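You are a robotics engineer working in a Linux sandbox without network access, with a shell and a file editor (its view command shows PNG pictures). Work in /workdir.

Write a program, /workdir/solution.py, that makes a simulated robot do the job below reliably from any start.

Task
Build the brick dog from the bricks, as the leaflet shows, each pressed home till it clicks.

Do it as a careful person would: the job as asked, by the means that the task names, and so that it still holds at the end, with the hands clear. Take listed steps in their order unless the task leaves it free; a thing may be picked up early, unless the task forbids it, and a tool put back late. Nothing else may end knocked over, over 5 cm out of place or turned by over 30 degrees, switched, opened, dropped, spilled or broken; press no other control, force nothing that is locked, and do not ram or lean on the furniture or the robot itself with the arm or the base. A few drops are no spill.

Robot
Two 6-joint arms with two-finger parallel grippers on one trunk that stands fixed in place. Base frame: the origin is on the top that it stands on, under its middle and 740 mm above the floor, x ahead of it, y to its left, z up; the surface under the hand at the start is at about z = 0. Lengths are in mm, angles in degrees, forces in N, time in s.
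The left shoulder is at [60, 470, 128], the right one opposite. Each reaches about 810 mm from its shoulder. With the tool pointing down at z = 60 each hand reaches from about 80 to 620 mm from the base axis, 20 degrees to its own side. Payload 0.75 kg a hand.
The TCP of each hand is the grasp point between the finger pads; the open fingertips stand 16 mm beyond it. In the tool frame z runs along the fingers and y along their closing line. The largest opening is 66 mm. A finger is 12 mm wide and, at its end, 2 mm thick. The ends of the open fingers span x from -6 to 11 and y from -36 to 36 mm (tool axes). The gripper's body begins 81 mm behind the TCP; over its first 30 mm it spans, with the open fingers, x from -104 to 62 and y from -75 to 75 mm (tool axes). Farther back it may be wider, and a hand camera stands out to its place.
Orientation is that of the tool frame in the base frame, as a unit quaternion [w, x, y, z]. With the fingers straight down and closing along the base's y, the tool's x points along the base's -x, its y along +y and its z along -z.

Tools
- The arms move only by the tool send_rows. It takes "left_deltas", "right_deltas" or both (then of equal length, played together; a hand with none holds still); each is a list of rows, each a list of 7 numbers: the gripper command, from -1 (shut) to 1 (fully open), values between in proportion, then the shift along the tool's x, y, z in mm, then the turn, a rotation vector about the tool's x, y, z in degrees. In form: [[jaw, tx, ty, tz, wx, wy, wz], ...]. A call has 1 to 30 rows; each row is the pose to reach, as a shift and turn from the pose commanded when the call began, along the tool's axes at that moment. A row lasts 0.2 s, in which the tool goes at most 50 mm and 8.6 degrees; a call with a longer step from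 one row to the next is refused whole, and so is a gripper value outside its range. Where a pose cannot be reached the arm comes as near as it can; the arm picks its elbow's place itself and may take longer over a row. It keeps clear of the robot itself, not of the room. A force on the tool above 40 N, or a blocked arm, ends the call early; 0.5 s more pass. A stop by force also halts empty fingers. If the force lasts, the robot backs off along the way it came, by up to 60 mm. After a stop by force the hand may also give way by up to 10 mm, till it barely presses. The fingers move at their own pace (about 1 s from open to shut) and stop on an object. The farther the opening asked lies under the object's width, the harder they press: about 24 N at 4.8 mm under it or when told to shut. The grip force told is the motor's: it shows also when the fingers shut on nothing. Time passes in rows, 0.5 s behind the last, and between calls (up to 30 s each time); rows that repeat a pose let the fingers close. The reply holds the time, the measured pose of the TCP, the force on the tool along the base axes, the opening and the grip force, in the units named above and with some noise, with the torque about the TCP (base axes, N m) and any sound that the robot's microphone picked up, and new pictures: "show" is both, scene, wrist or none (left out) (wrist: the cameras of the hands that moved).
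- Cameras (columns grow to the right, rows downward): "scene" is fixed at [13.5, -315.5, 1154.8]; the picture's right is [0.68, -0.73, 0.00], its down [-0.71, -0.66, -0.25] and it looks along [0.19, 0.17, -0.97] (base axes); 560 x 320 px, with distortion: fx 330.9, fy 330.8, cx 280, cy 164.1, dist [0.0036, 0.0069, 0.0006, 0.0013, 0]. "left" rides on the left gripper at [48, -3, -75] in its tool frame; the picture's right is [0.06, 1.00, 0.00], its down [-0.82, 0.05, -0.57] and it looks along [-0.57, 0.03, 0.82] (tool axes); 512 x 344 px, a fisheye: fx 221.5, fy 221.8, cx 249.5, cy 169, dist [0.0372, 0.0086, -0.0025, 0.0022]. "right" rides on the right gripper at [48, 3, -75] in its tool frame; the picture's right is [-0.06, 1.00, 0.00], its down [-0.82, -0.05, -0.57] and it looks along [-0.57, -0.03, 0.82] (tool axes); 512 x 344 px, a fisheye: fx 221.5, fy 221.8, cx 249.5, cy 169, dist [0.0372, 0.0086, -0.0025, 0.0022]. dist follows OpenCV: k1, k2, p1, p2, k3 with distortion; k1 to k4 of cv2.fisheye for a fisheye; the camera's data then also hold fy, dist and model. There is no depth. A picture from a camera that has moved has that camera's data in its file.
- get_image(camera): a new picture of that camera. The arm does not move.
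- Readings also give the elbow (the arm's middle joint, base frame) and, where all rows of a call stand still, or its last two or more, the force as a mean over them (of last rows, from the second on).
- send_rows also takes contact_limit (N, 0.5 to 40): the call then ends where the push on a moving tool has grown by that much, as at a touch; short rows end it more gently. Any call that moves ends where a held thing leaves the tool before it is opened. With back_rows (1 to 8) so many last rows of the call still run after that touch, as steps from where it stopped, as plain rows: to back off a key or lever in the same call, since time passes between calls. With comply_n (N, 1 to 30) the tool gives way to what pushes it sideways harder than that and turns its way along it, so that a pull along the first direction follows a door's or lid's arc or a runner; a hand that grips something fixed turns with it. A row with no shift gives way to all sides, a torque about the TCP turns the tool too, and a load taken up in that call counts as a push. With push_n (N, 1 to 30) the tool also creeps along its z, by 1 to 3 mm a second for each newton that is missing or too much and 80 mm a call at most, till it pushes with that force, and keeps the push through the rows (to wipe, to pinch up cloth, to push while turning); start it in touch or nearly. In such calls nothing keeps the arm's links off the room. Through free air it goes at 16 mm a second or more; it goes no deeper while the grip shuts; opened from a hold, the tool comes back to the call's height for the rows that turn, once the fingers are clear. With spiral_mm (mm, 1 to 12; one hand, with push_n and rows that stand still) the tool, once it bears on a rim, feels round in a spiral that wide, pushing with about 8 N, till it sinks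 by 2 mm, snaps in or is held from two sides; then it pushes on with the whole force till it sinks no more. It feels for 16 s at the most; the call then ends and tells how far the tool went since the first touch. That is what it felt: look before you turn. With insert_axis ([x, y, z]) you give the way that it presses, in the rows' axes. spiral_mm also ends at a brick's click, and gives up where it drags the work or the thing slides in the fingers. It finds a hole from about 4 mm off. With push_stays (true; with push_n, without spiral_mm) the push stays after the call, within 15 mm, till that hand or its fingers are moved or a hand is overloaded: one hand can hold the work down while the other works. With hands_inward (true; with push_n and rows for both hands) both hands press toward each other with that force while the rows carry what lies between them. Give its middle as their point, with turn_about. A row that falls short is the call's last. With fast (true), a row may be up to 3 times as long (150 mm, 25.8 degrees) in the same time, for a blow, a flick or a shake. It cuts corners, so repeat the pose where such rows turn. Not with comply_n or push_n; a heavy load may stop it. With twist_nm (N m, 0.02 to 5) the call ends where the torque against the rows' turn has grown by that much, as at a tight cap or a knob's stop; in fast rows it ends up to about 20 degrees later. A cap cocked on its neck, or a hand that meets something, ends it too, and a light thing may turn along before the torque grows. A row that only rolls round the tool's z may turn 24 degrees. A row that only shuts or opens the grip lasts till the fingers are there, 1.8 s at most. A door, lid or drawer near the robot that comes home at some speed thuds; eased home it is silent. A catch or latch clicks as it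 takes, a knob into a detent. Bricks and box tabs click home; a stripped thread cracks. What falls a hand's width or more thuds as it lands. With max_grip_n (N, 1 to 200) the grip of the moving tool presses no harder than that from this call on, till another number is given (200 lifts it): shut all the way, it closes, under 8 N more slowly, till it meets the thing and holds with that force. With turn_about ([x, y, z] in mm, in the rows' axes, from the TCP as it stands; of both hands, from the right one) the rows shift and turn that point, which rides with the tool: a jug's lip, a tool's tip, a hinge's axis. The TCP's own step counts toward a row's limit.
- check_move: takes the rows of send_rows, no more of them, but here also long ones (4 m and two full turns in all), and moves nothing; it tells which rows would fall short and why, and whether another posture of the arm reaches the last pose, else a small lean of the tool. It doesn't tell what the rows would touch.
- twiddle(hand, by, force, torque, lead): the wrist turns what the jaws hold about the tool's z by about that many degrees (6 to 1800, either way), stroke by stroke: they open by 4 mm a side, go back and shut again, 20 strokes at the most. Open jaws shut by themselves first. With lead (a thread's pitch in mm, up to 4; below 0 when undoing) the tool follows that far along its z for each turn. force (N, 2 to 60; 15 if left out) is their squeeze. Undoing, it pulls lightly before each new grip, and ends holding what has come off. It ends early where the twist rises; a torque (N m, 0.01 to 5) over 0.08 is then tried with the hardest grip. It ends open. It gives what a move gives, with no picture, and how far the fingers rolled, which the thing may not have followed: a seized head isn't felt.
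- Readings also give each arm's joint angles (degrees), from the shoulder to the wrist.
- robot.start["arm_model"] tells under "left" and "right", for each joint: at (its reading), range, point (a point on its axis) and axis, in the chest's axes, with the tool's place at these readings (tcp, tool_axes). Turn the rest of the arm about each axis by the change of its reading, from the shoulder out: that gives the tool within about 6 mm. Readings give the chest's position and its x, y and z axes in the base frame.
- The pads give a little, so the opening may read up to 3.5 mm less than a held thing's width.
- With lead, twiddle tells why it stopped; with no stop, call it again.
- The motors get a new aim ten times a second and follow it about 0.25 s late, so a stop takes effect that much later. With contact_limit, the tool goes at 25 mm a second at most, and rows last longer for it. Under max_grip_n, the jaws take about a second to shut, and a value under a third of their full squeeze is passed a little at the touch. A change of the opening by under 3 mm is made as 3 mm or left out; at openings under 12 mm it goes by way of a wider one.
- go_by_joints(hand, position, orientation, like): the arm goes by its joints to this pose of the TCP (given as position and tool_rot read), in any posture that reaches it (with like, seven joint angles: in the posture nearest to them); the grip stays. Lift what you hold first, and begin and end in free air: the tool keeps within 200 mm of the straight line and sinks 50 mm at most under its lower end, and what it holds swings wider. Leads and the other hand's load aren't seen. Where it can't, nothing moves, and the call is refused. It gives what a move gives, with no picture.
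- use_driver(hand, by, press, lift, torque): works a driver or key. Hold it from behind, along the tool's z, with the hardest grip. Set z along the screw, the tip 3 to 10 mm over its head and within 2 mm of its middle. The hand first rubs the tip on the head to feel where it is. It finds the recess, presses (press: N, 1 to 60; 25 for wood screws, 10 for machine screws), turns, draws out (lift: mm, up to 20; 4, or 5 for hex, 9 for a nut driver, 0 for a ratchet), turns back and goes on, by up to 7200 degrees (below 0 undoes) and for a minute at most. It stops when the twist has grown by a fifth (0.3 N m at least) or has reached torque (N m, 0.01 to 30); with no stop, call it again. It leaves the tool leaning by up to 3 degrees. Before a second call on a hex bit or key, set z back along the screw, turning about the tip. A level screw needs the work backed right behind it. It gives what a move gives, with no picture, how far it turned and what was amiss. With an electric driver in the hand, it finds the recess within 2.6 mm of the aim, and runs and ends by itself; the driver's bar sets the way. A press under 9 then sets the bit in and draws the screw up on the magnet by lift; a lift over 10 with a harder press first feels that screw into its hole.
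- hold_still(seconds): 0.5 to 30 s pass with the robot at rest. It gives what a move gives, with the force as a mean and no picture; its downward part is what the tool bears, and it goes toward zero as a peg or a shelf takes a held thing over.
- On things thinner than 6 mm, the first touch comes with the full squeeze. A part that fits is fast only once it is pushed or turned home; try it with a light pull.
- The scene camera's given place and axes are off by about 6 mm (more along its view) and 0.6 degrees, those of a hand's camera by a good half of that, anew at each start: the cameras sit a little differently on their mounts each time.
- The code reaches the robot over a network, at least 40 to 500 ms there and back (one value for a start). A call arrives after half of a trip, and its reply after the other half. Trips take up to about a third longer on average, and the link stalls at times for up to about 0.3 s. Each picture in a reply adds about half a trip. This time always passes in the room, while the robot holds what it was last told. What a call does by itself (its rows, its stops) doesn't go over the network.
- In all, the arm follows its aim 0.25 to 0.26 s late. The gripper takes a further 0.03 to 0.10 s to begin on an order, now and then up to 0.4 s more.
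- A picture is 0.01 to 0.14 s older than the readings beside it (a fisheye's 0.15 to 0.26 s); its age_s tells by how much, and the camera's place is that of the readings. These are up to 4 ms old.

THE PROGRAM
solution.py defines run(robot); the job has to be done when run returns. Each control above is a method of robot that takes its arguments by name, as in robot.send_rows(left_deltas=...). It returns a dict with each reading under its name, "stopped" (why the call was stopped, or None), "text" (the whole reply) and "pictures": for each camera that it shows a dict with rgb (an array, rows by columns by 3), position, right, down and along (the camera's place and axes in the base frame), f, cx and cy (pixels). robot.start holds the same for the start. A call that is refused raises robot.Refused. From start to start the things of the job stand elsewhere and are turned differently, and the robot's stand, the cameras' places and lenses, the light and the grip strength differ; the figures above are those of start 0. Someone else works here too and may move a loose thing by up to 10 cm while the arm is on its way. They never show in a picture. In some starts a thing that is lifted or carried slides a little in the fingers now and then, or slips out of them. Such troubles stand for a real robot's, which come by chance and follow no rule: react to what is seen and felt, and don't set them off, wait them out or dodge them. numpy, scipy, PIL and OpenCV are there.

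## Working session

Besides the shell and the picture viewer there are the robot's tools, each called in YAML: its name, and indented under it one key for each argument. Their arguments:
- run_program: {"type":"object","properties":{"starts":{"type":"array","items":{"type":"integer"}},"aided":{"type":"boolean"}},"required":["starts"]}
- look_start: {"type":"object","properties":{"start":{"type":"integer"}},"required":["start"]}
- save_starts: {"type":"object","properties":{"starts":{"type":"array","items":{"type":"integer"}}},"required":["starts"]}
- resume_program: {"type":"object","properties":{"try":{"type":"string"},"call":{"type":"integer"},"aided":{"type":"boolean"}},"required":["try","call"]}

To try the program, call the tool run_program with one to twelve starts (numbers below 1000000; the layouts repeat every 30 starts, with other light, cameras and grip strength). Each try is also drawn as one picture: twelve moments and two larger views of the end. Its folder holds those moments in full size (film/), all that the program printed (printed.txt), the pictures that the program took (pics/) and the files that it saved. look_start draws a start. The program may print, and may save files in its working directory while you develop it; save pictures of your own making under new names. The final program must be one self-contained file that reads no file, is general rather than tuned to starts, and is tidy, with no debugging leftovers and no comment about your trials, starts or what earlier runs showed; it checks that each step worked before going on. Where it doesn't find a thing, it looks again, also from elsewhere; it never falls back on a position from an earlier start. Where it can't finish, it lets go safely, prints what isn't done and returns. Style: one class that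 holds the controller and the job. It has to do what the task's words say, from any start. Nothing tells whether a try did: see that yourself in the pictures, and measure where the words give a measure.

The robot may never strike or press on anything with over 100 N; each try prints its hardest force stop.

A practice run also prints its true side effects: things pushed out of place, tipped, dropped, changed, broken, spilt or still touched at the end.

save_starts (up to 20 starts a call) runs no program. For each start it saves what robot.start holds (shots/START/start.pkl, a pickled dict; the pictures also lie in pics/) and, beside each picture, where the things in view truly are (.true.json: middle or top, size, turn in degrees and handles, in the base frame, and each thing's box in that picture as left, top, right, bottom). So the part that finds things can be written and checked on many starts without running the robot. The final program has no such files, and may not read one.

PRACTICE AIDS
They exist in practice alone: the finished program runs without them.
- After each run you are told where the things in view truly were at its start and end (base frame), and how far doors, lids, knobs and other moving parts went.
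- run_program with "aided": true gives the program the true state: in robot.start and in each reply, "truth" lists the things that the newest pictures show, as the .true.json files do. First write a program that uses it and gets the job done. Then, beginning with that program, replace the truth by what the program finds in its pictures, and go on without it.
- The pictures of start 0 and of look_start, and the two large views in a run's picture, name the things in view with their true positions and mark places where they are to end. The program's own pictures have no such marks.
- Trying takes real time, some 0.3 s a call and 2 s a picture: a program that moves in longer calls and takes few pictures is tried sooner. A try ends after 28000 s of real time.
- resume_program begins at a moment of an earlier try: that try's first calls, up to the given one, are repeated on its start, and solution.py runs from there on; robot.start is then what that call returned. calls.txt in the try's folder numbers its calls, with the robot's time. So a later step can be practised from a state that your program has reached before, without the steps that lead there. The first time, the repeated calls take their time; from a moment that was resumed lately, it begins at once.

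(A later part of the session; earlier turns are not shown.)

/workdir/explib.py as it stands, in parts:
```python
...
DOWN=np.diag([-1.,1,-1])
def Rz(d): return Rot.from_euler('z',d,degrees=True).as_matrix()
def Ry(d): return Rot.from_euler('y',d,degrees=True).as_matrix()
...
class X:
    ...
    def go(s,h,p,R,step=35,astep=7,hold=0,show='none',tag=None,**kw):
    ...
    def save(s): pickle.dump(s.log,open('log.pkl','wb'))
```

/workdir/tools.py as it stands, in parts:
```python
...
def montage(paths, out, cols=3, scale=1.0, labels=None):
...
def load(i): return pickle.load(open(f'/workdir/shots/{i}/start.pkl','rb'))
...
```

View /workdir/tmp/a.png

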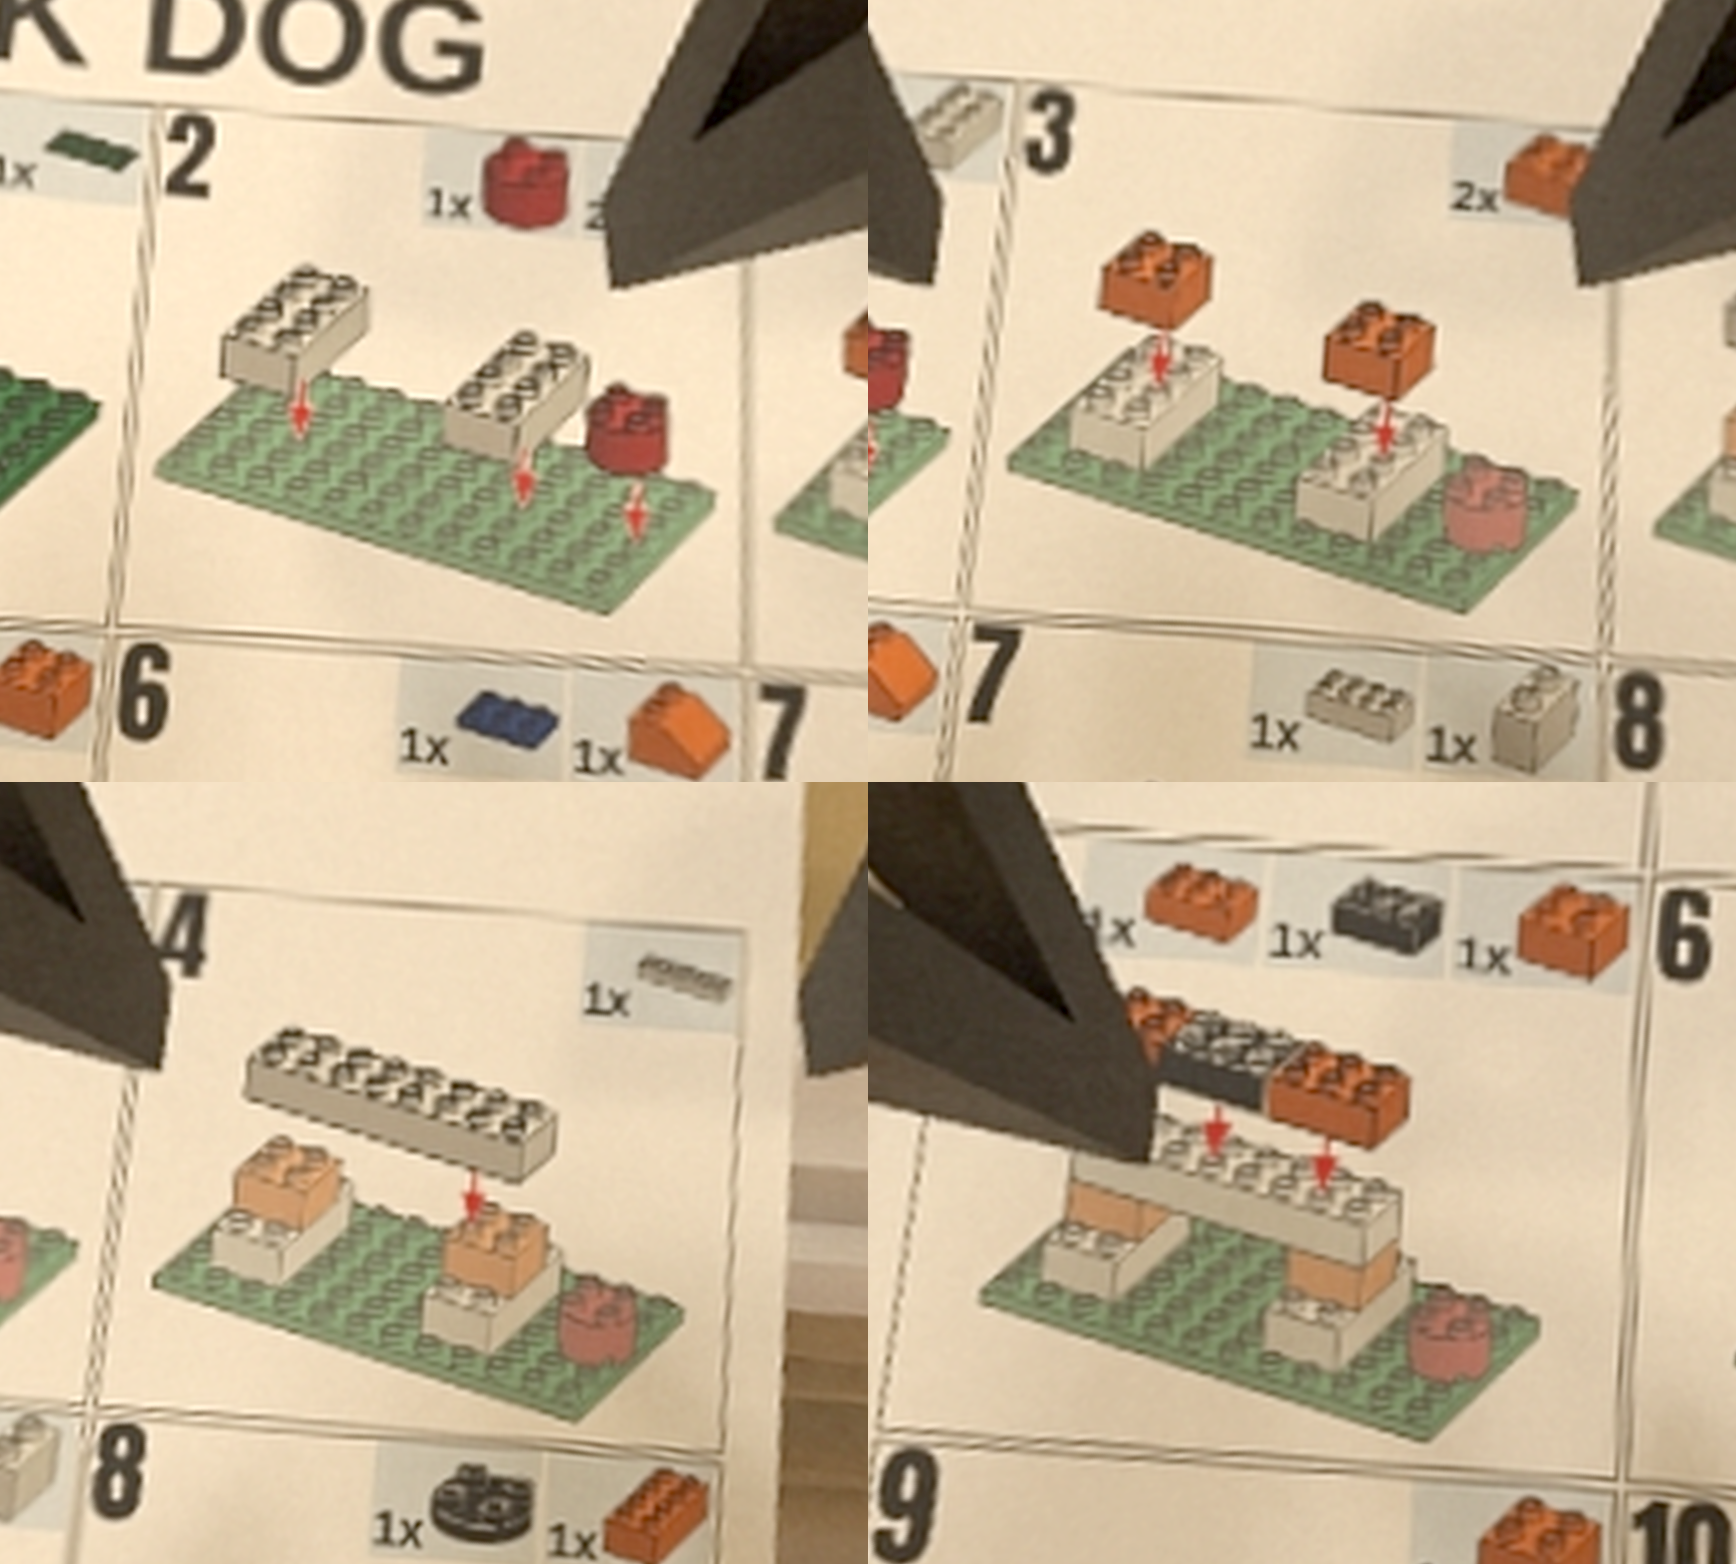

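View /workdir/tmp/b.png

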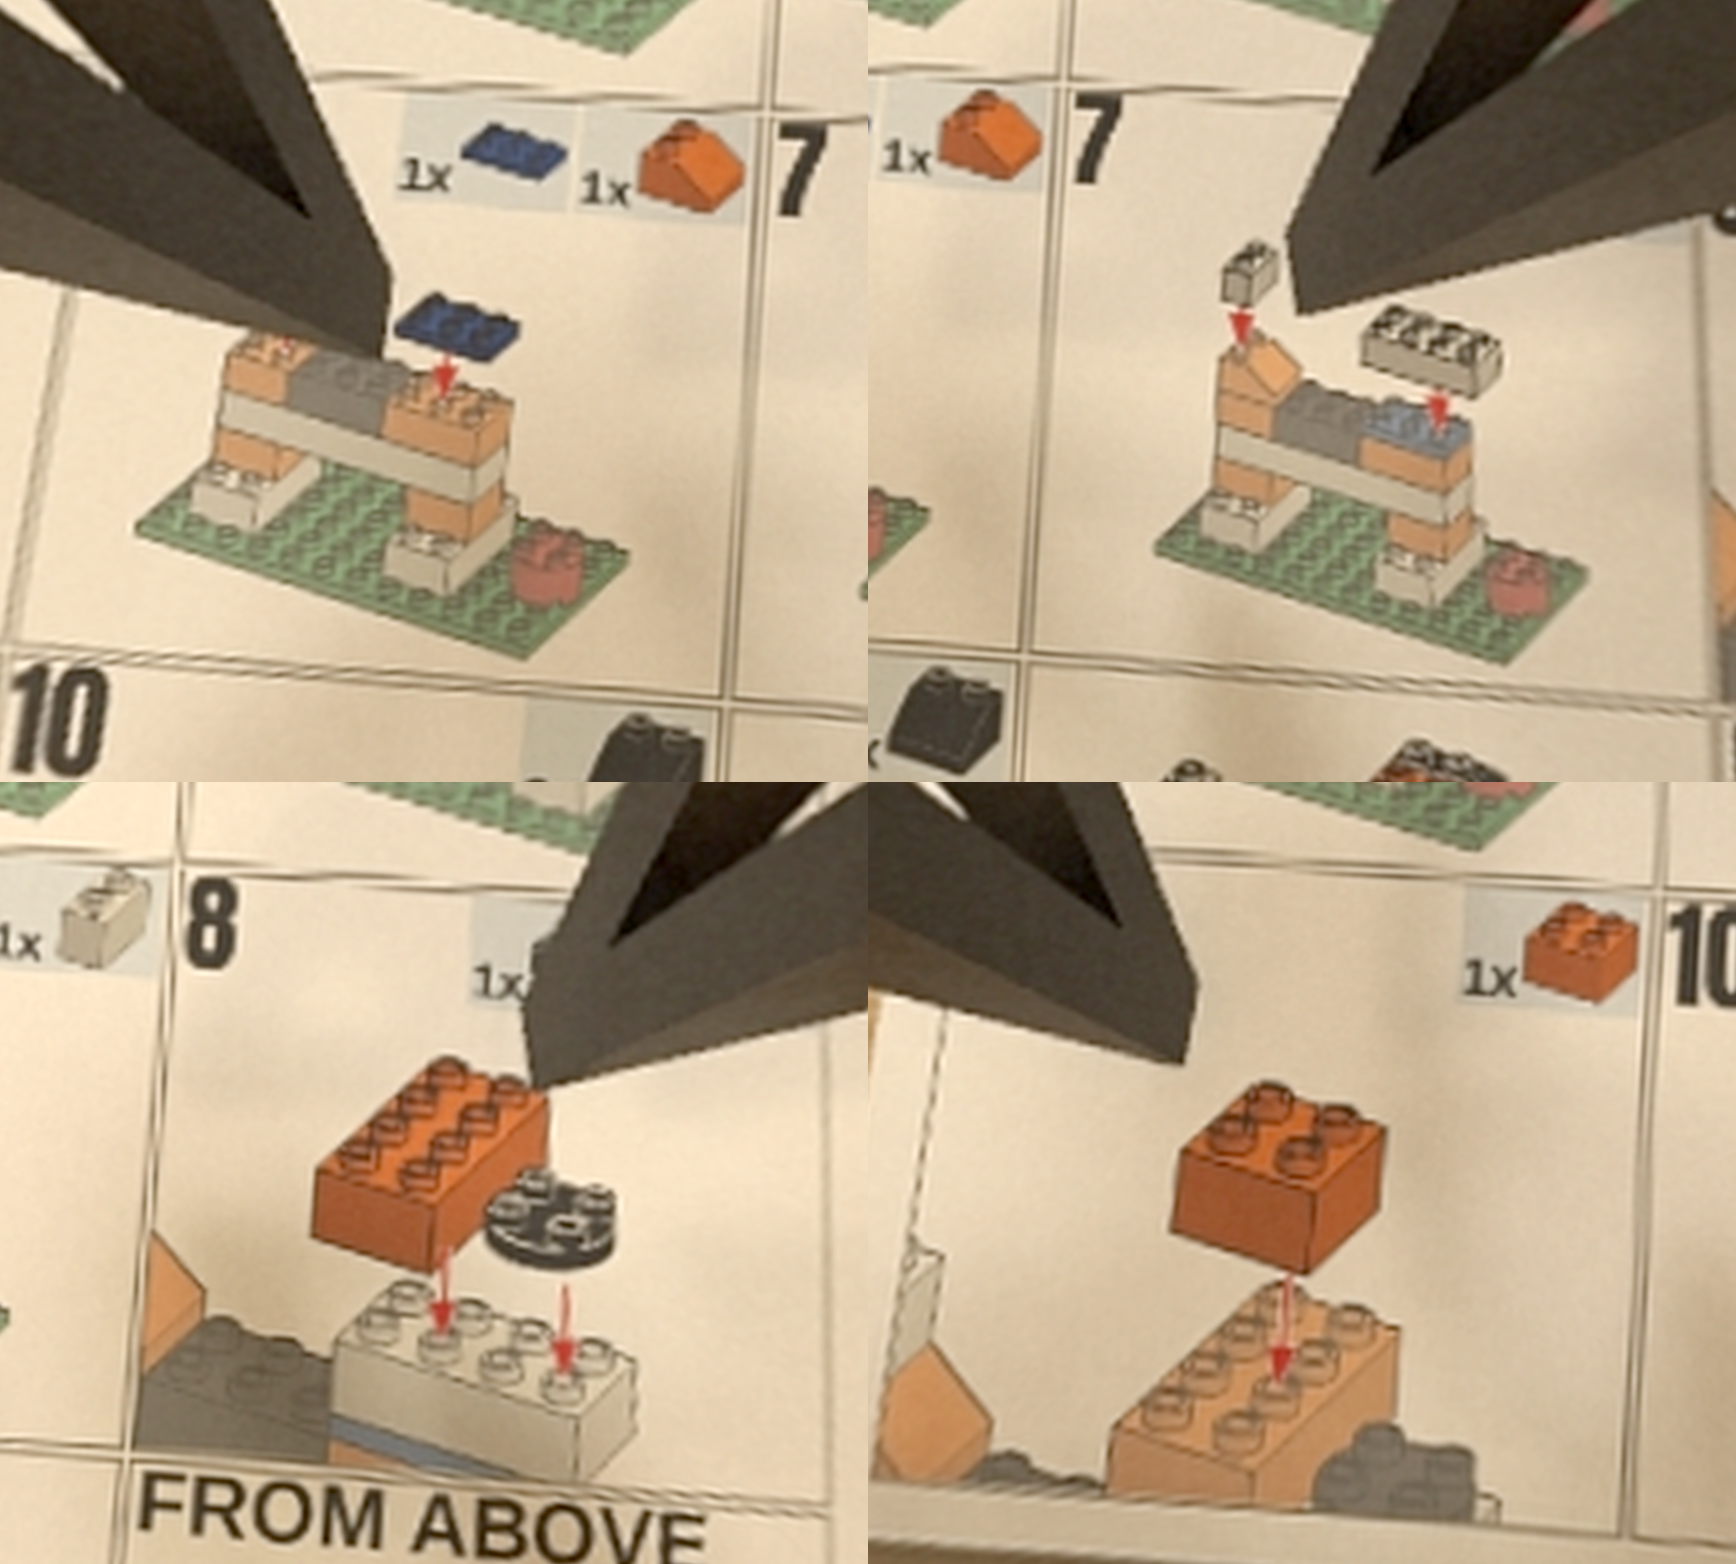

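View /workdir/tmp/c.png

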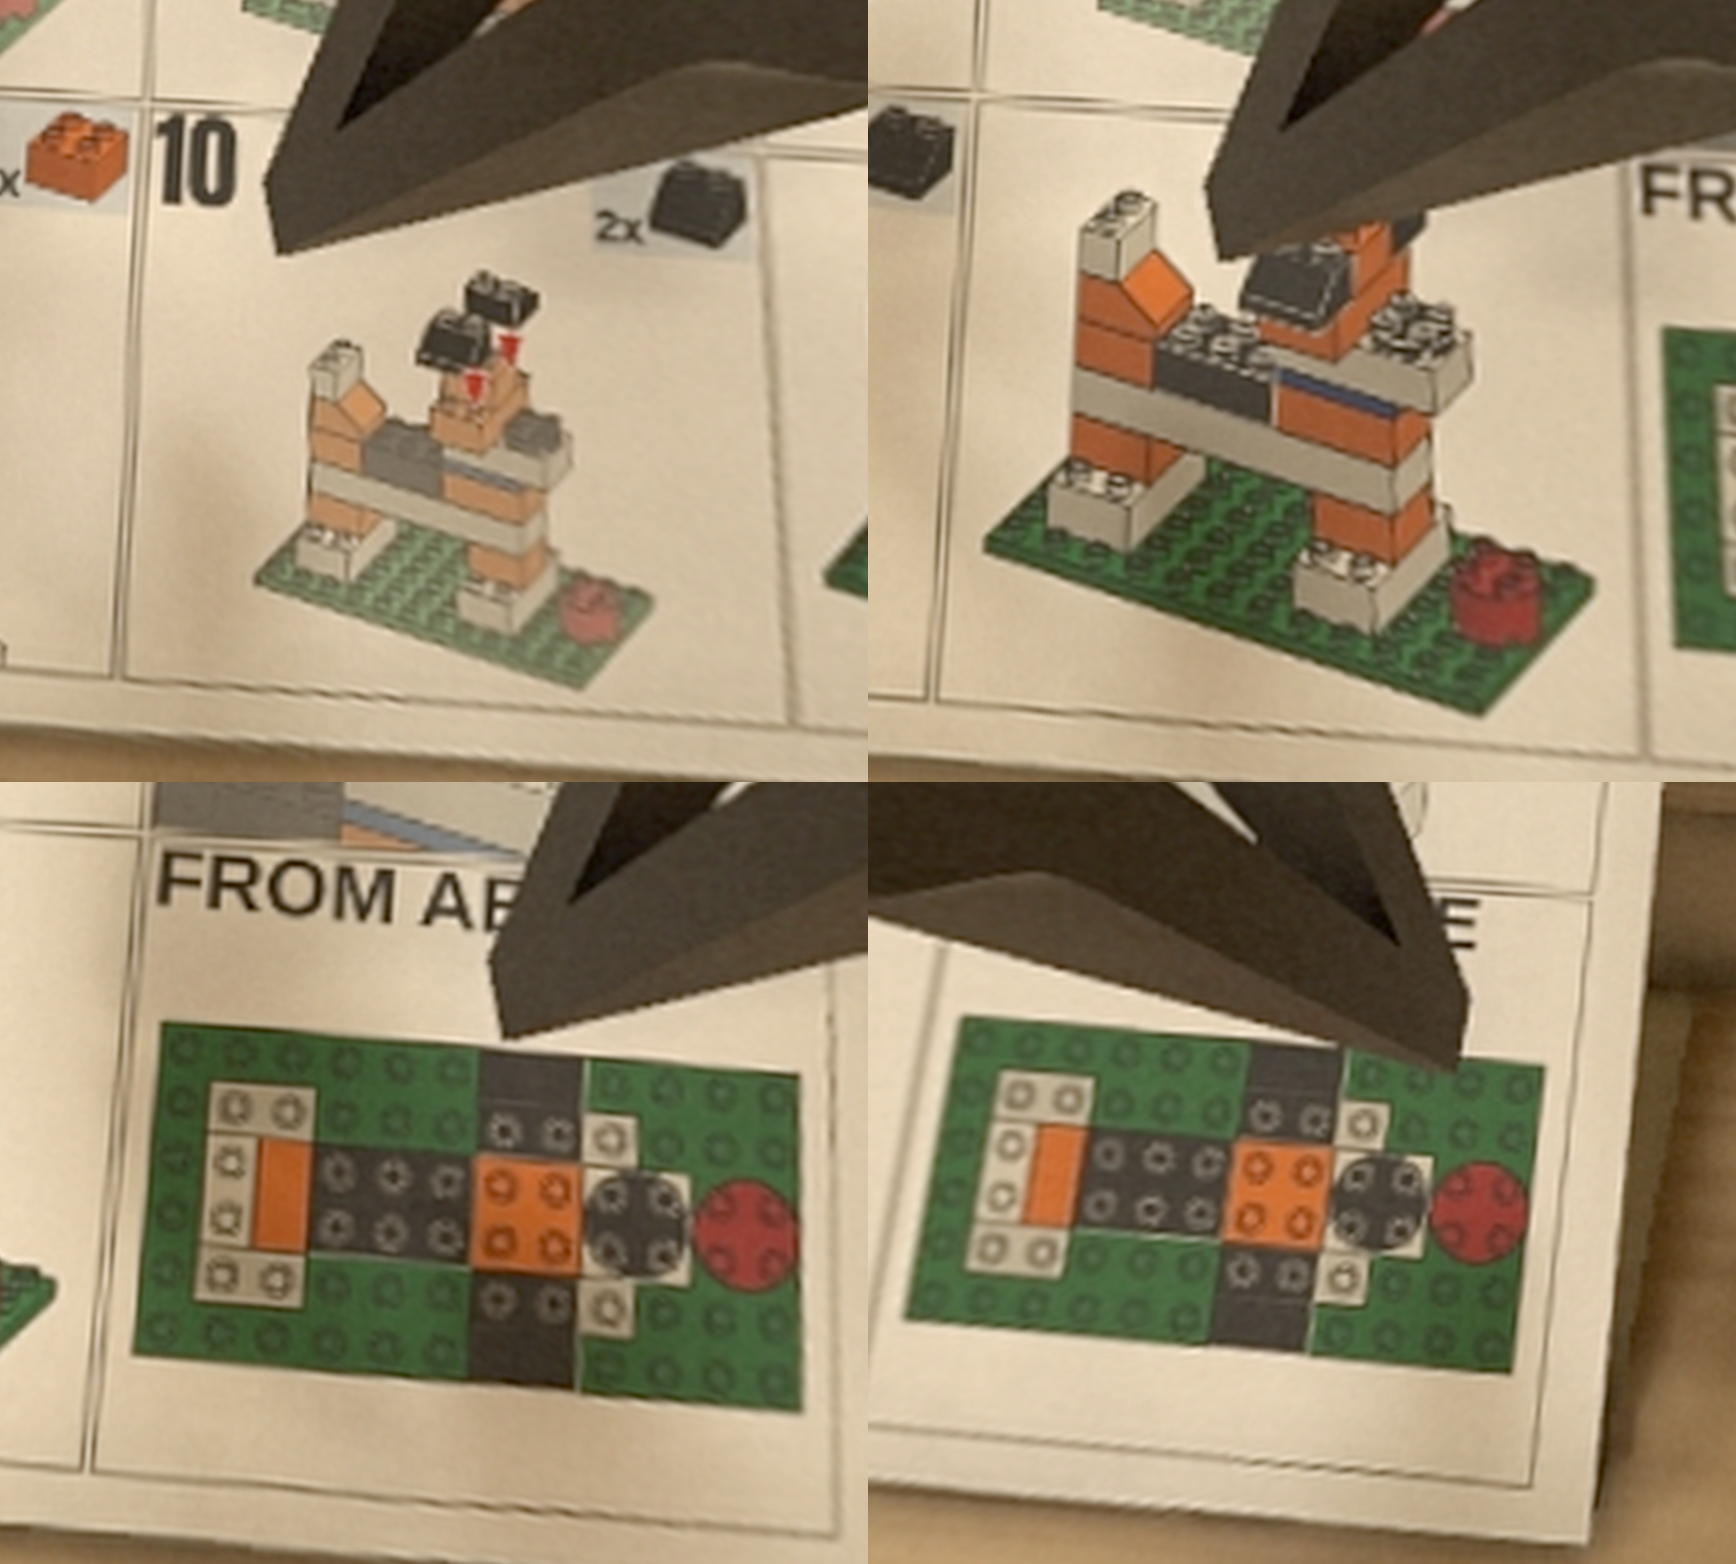

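```bash
cd /workdir
cat explib.py > solution.py; cat >> solution.py <<'E'
def run(robot):
    x=X(robot)
    x.go('left',[250,350,250],DOWN)
    P=np.array([302,-206,0.])
    def view(T,yaw,z,tag,back=15,tilt=0):
        R=Rz(yaw)@Ry(tilt)@DOWN
        x.go('right',np.array([T[0],T[1],z])+Rz(yaw)@[back,0,0],R,hold=2,show='wrist',tag=tag)
    for yaw in (0,-45,-90,-135,-90,-45,0,45,90,135,180,135,90,45,0):
        if yaw in(180,): yaw=170
        view(P,yaw,90,f'plate{yaw}')
    for z in (200,140,50,140,200): view(P,0,z,f'platez{z}',back=z*0.2)
    for t in (-20,20): view(P,0,120,f'tilt{t}',tilt=t)
    view([417,-166],79,80,'w24')
    view([389,-401],10,80,'blue')
    view([300,-417],51,80,'o22')
    view([248,-575],0,80,'red')
    view([180,-271],28,80,'w24b')
    x.save()
E
```

```text
(no output)
```

run_program:
  starts: [0]

```text
start 0: the program ran to its end; ended at 66 s after 28 calls; force stops 0; side effects: none; picture: runs/005_start0/film.png
truly, at the start (base frame, mm): green base plate middle [302.0, -206.0, 5.0], turned 89.0 degrees; white two-by-four brick middle [417.0, -166.0, 12.0], turned 79.0 degrees; white two-by-four brick middle [180.0, -271.0, 12.0], turned 28.0 degrees; red round brick middle [248.0, -575.0, 12.0], turned -33.0 degrees; orange two-by-two brick middle [161.0, -353.0, 12.0], turned -154.0 degrees; orange two-by-two brick middle [300.0, -417.0, 12.0], turned 51.0 degrees; white two-by-eight brick middle [100.0, -116.0, 12.0], turned 19.0 degrees; orange two-by-two brick middle [314.0, -637.0, 12.0], turned -177.0 degrees; black two-by-three brick middle [162.0, 131.0, 12.0], turned 53.0 degrees; orange two-by-three brick middle [327.0, -61.0, 12.0], turned 41.0 degrees; orange two-by-two sloped brick middle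 [240.0, 117.0, 12.0], turned 65.0 degrees; blue two-by-three building plate middle [389.0, -401.0, 5.0], turned -170.0 degrees; white one-by-two brick middle [303.0, 122.0, 12.0], turned -92.0 degrees; white two-by-four brick middle [423.0, -288.0, 12.0], turned -121.0 degrees; orange two-by-four brick middle [282.0, 270.0, 12.0], turned 83.0 degrees; black round plate middle [178.0, -500.0, 5.0], turned 95.0 degrees
truly, at the end (base frame, mm): green base plate middle [321.0, -269.0, 5.0], turned 89.0 degrees; white two-by-four brick middle [417.0, -166.0, 12.0], turned 79.0 degrees; white two-by-four brick middle [180.0, -271.0, 12.0], turned 28.0 degrees; red round brick middle [248.0, -575.0, 12.0], turned -33.0 degrees; orange two-by-two brick middle [161.0, -353.0, 12.0], turned -154.0 degrees; orange two-by-two brick middle [300.0, -417.0, 12.0], turned 51.0 degrees; white two-by-eight brick middle [100.0, -116.0, 12.0], turned 19.0 degrees; orange two-by-two brick middle [314.0, -637.0, 12.0], turned -177.0 degrees; black two-by-three brick middle [162.0, 131.0, 12.0], turned 53.0 degrees; orange two-by-three brick middle [327.0, -61.0, 12.0], turned 41.0 degrees; orange two-by-two sloped brick middle [240.0, 117.0, 12.0], turned 65.0 degrees; blue two-by-three building plate middle [389.0, -401.0, 5.0], turned -170.0 degrees; white one-by-two brick middle [303.0, 122.0, 12.0], turned -92.0 degrees; white two-by-four brick middle [423.0, -288.0, 12.0], turned -121.0 degrees; orange two-by-four brick middle [282.0, 270.0, 12.0], turned 83.0 degrees; black round plate middle [178.0, -500.0, 5.0], turned 95.0 degrees
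.2 cmd [ 302. -221.   90.] err [-0.3 -0.7  0.6] [-0.   0.2  6.3] F [-5.1, -4.7, -1.4] w 65.9
plate-45 right t 16.7 cmd [ 312.6 -216.6   90. ] err [-0.4 -0.1  0.2] [-0.1  0.1  6.6] F [-4.8, -5.4, 0.2] w 65.9
plate0 right t 19.2 cmd [ 317. -206.   90.] err [ 0.3 -0.6  0.8] [ 0.2 -0.1  6.1] F [-5.1, -6.8, -1.7] w 65.9
plate45 right t 21.6 cmd [ 312.6 -195.4   90. ] err [-2.  -0.6  0.7] [0.  0.3 6.3] F [-5.4, -6.7, -1.6] w 65.9
plate90 right t 24.1 cmd [ 302. -191.   90.] err [-0.6 -0.9 -3.2] [-0.2  0.4  6.3] F [8.0, 7.7, -0.2] w 65.9
plate135 right t 26.6 cmd [ 291.4 -195.4   90. ] err [ 0.6 -1.8 -3.1] [-0.3  0.7  6.5] F [6.6, 8.2, -1.5] w 65.9
plate170 right t 28.7 cmd [ 287.2 -203.4   90. ] err [ 0.9 -0.4 -2.6] [-0.4  0.6  6.6] F [5.9, 7.0, -0.5] w 65.9
plate135 right t 31.0 cmd [ 291.4 -195.4   90. ] err [-1.8 -3.7  0.8] [-0.1  0.1  6.6] F [-5.1, -7.0, -2.1] w 65.9
plate90 right t 33.5 cmd [ 302. -191.   90.] err [-3.  -1.3  0.4] [ 0.2 -0.   7. ] F [-6.1, -7.6, -2.2] w 65.9
plate45 right t 36.0 cmd [ 312.6 -195.4   90. ] err [-3.4 -0.   0.1] [0.  0.3 7.1] F [-6.1, -6.2, -1.5] w 65.9
plate0 right t 38.5 cmd [ 317. -206.   90.] err [ 0.   2.7 -0.1] [0.1 0.3 7.1] F [5.0, 5.2, 1.1] w 65.9
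platez200 right t 40.4 cmd [ 342. -206.  200.] err [-0.2  3.9 -5. ] [-0.2  0.8  6.8] F [-3.3, -2.0, -4.6] w 65.9
platez140 right t 41.9 cmd [ 330. -206.  140.] err [2.2 2.3 0.3] [0.1 0.5 6.8] F [5.3, 5.8, 2.2] w 65.9
platez50 right t 43.6 cmd [ 312. -206.   50.] err [1.8 0.7 5.2] [ 0.6 -0.2  6.8] F [0.9, 0.9, 4.6] w 65.9
platez140 right t 45.3 cmd [ 330. -206.  140.] err [-2.1  1.9 -9.4] [-0.6  1.1  6.7] F [0.0, 0.3, -6.0] w 65.9
platez200 right t 46.8 cmd [ 342. -206.  200.] err [-1.7  3.8 -7.2] [-0.5  1.   6.7] F [-0.2, 1.1, -5.8] w 65.9
tilt-20 right t 48.5 cmd [ 317. -206.  120.] err [ 2.4  3.4 -3.1] [-0.   0.7  6.6] F [6.6, 8.0, 0.8] w 65.9
tilt20 right t 50.8 cmd [ 317. -206.  120.] err [-0.3  0.1  1.3] [ 0.1 -0.   6.5] F [-7.2, -6.1, -1.9] w 65.9
w24 right t 54.3 cmd [ 419.9 -151.3   80. ] err [-9.6 11.6  0.6] [0.  0.5 6.5] F [-8.2, -7.2, 0.0] w 65.9
blue right t 57.4 cmd [ 403.8 -398.4   80. ] err [22.3 13.8 -5.2] [0.5 1.2 6.8] F [10.0, 2.4, -1.0] w 65.9
o22 right t 59.6 cmd [ 309.4 -405.3   80. ] err [25.5  3.2 -2.1] [0.6 1.1 6.5] F [9.3, 1.5, -0.8] w 65.9
red right t 62.3 cmd [ 263. -575.   80.] err [41.2  1.5 -3.5] [1.1 0.5 6.9] F [-3.9, 2.4, -0.4] w 65.9
w24b right t 65.4 cmd [ 193.2 -264.    80. ] err [  5.8 -14.8  -0.2] [0.  0.5 6.6] F [-3.2, -4.8, -0.2] w 65.9
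```

```bash
cd /workdir; head -7 runs/005_start0/printed.txt; python3 -c "
from tools import *
L=pickle.load(open('runs/005_start0/log.pkl','rb'))[1:]
for l in L[:12]: print(l['tag'],l['reply']['right_joint angles'],[x for x in l['reply']['text'].split('\n') if 'reach' in x or 'allow' in x])
S=[L[i] for i in (0,1,2,7,8,10,15,17,22,23,24,25)]
ims=[l['reply']['pictures']['right']['rgb'][...,::-1].copy() for l in S]
montage(ims,'tmp/a.png',3,1,[l['tag'] for l in S])
"
```

```text
None left t 2.2 cmd [250. 350. 250.] err [ 2.  -0.5 -0.2] [-0.5 -0.5  0.1] F [3.3, -3.0, 3.3] w 65.9
plate0 right t 4.6 cmd [ 317. -206.   90.] err [-0.1  1.3  4.9] [ 0.3 -0.5 -0.2] F [1.9, 1.2, 4.4] w 65.9
plate-45 right t 7.1 cmd [ 312.6 -216.6   90. ] err [ 0.5  1.9 -3. ] [-0.5  0.3  0.2] F [7.7, 7.8, -0.3] w 65.9
plate-90 right t 9.6 cmd [ 302. -221.   90.] err [ 1.6  0.5 -2.3] [-0.6  0.4 -0. ] F [8.2, 7.3, 0.2] w 65.9
plate-135 right t 11.7 cmd [ 291.4 -216.6   90. ] err [ 2.3 -0.5 -2.2] [-0.2  0.4  6.8] F [6.7, 8.2, -1.1] w 65.9
plate-90 right t 14.2 cmd [ 302. -221.   90.] err [-0.3 -0.7  0.6] [-0.   0.2  6.3] F [-5.1, -4.7, -1.4] w 65.9
plate-45 right t 16.7 cmd [ 312.6 -216.6   90. ] err [-0.4 -0.1  0.2] [-0.1  0.1  6.6] F [-4.8, -5.4, 0.2] w 65.9
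plate0 [45.9, 6.7, 0.0, 107.8, 0.0, 64.9, 46.1] ["right joints allow a turn about the tool's z of: [130.0, -220.0]"]
plate-45 [45.3, 6.4, 0.0, 109.9, 0.0, 64.3, 90.0] ["right joints allow a turn about the tool's z of: [80.0, -260.0]"]
plate-90 [45.7, 4.5, 0.0, 112.3, 0.0, 63.8, 135.7] ["right joints allow a turn about the tool's z of: [40.0, -310.0]"]
plate-135 [47.2, 3.6, 0.0, 113.4, 0.2, 63.4, 175.1] ['right hand out of reach, approached as far as the arm can: row 7 (row 7: joint 6 at its end (1 is at the shoulder); short by 3.0 mm and 7.0 degrees)', "right joints allow a turn about the tool's z of: [0.0, -350.0]"]
plate-90 [45.7, 3.6, 0.0, 112.8, 0.2, 63.7, 129.3] ["right joints allow a turn about the tool's z of: [40.0, -300.0]"]
plate-45 [45.1, 5.5, 0.0, 110.4, 0.2, 64.2, 83.4] ["right joints allow a turn about the tool's z of: [90.0, -250.0]"]
plate0 [45.6, 7.1, 0.0, 108.1, 0.2, 64.6, 39.4] ["right joints allow a turn about the tool's z of: [130.0, -210.0]"]
plate45 [47.5, 7.8, 0.0, 107.2, 0.2, 65.2, -3.9] ["right joints allow a turn about the tool's z of: [180.0, -170.0]"]
plate90 [49.0, 7.8, 0.0, 107.9, 0.1, 64.7, -47.5] ["right joints allow a turn about the tool's z of: [220.0, -120.0]"]
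plate135 [49.5, 6.2, 0.0, 110.1, 0.2, 64.4, -92.1] ["right joints allow a turn about the tool's z of: [260.0, -80.0]"]
plate170 [49.3, 4.9, 0.0, 111.8, 0.1, 64.0, -127.3] ["right joints allow a turn about the tool's z of: [300.0, -40.0]"]
plate135 [49.6, 5.1, 0.0, 110.8, 0.1, 64.3, -92.0] ["right joints allow a turn about the tool's z of: [260.0, -80.0]"]
```

View /workdir/tmp/a.png

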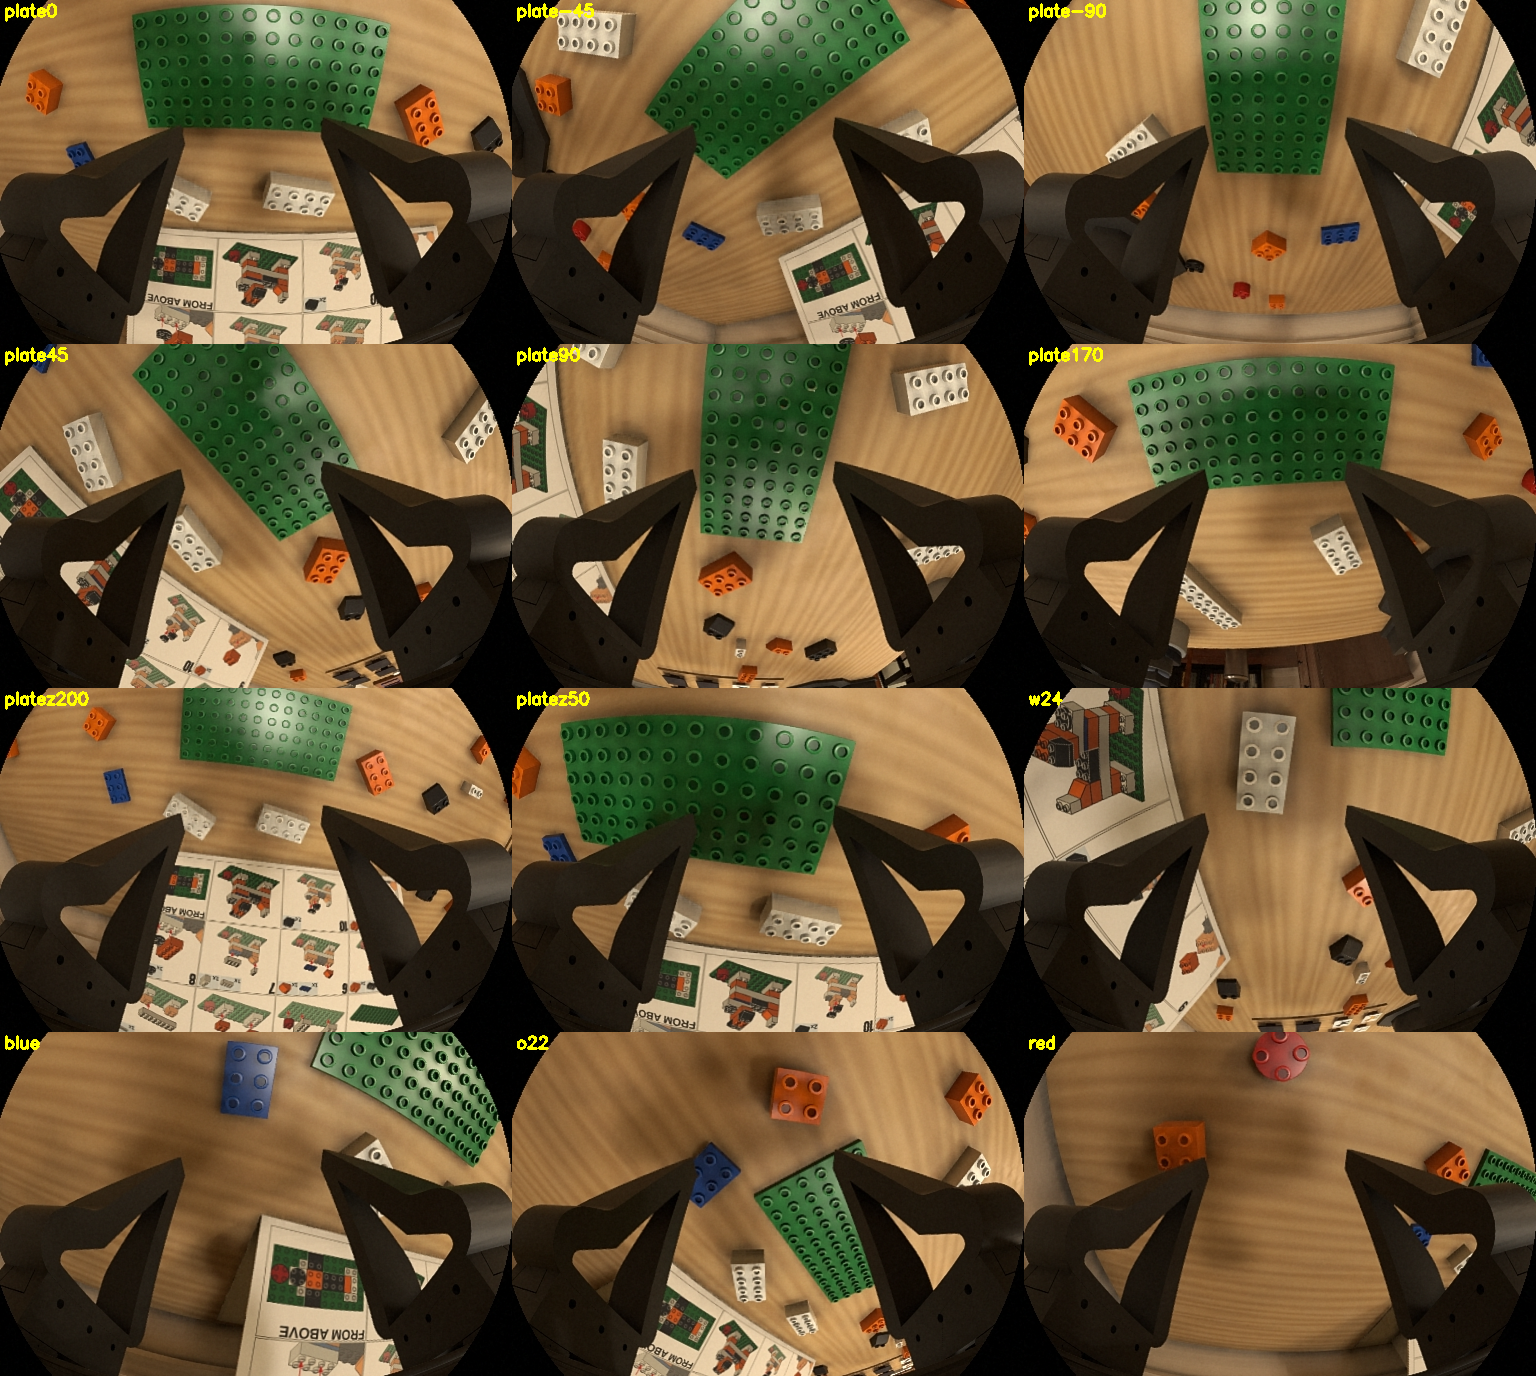

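```bash
cd /workdir; python3 -c "
from tools import *
L=pickle.load(open('runs/005_start0/log.pkl','rb'))[1:]
def crop(i,x,y,h=55):
    im=L[i]['reply']['pictures']['right']['rgb'][...,::-1]
    y0=max(0,y-h);x0=max(0,x-h)
    return (255*(im[y0:y0+2*h,x0:x0+2*h]/255.)**0.7).astype(np.uint8)
montage([crop(17,150,90),crop(17,290,225),crop(22,240,75),crop(24,285,65),crop(23,250,55),crop(22,335,265),crop(25,170,130),crop(25,340,130),crop(8,210,250)],'tmp/a.png',3,4.5)
"
```

```text
(no output)
```

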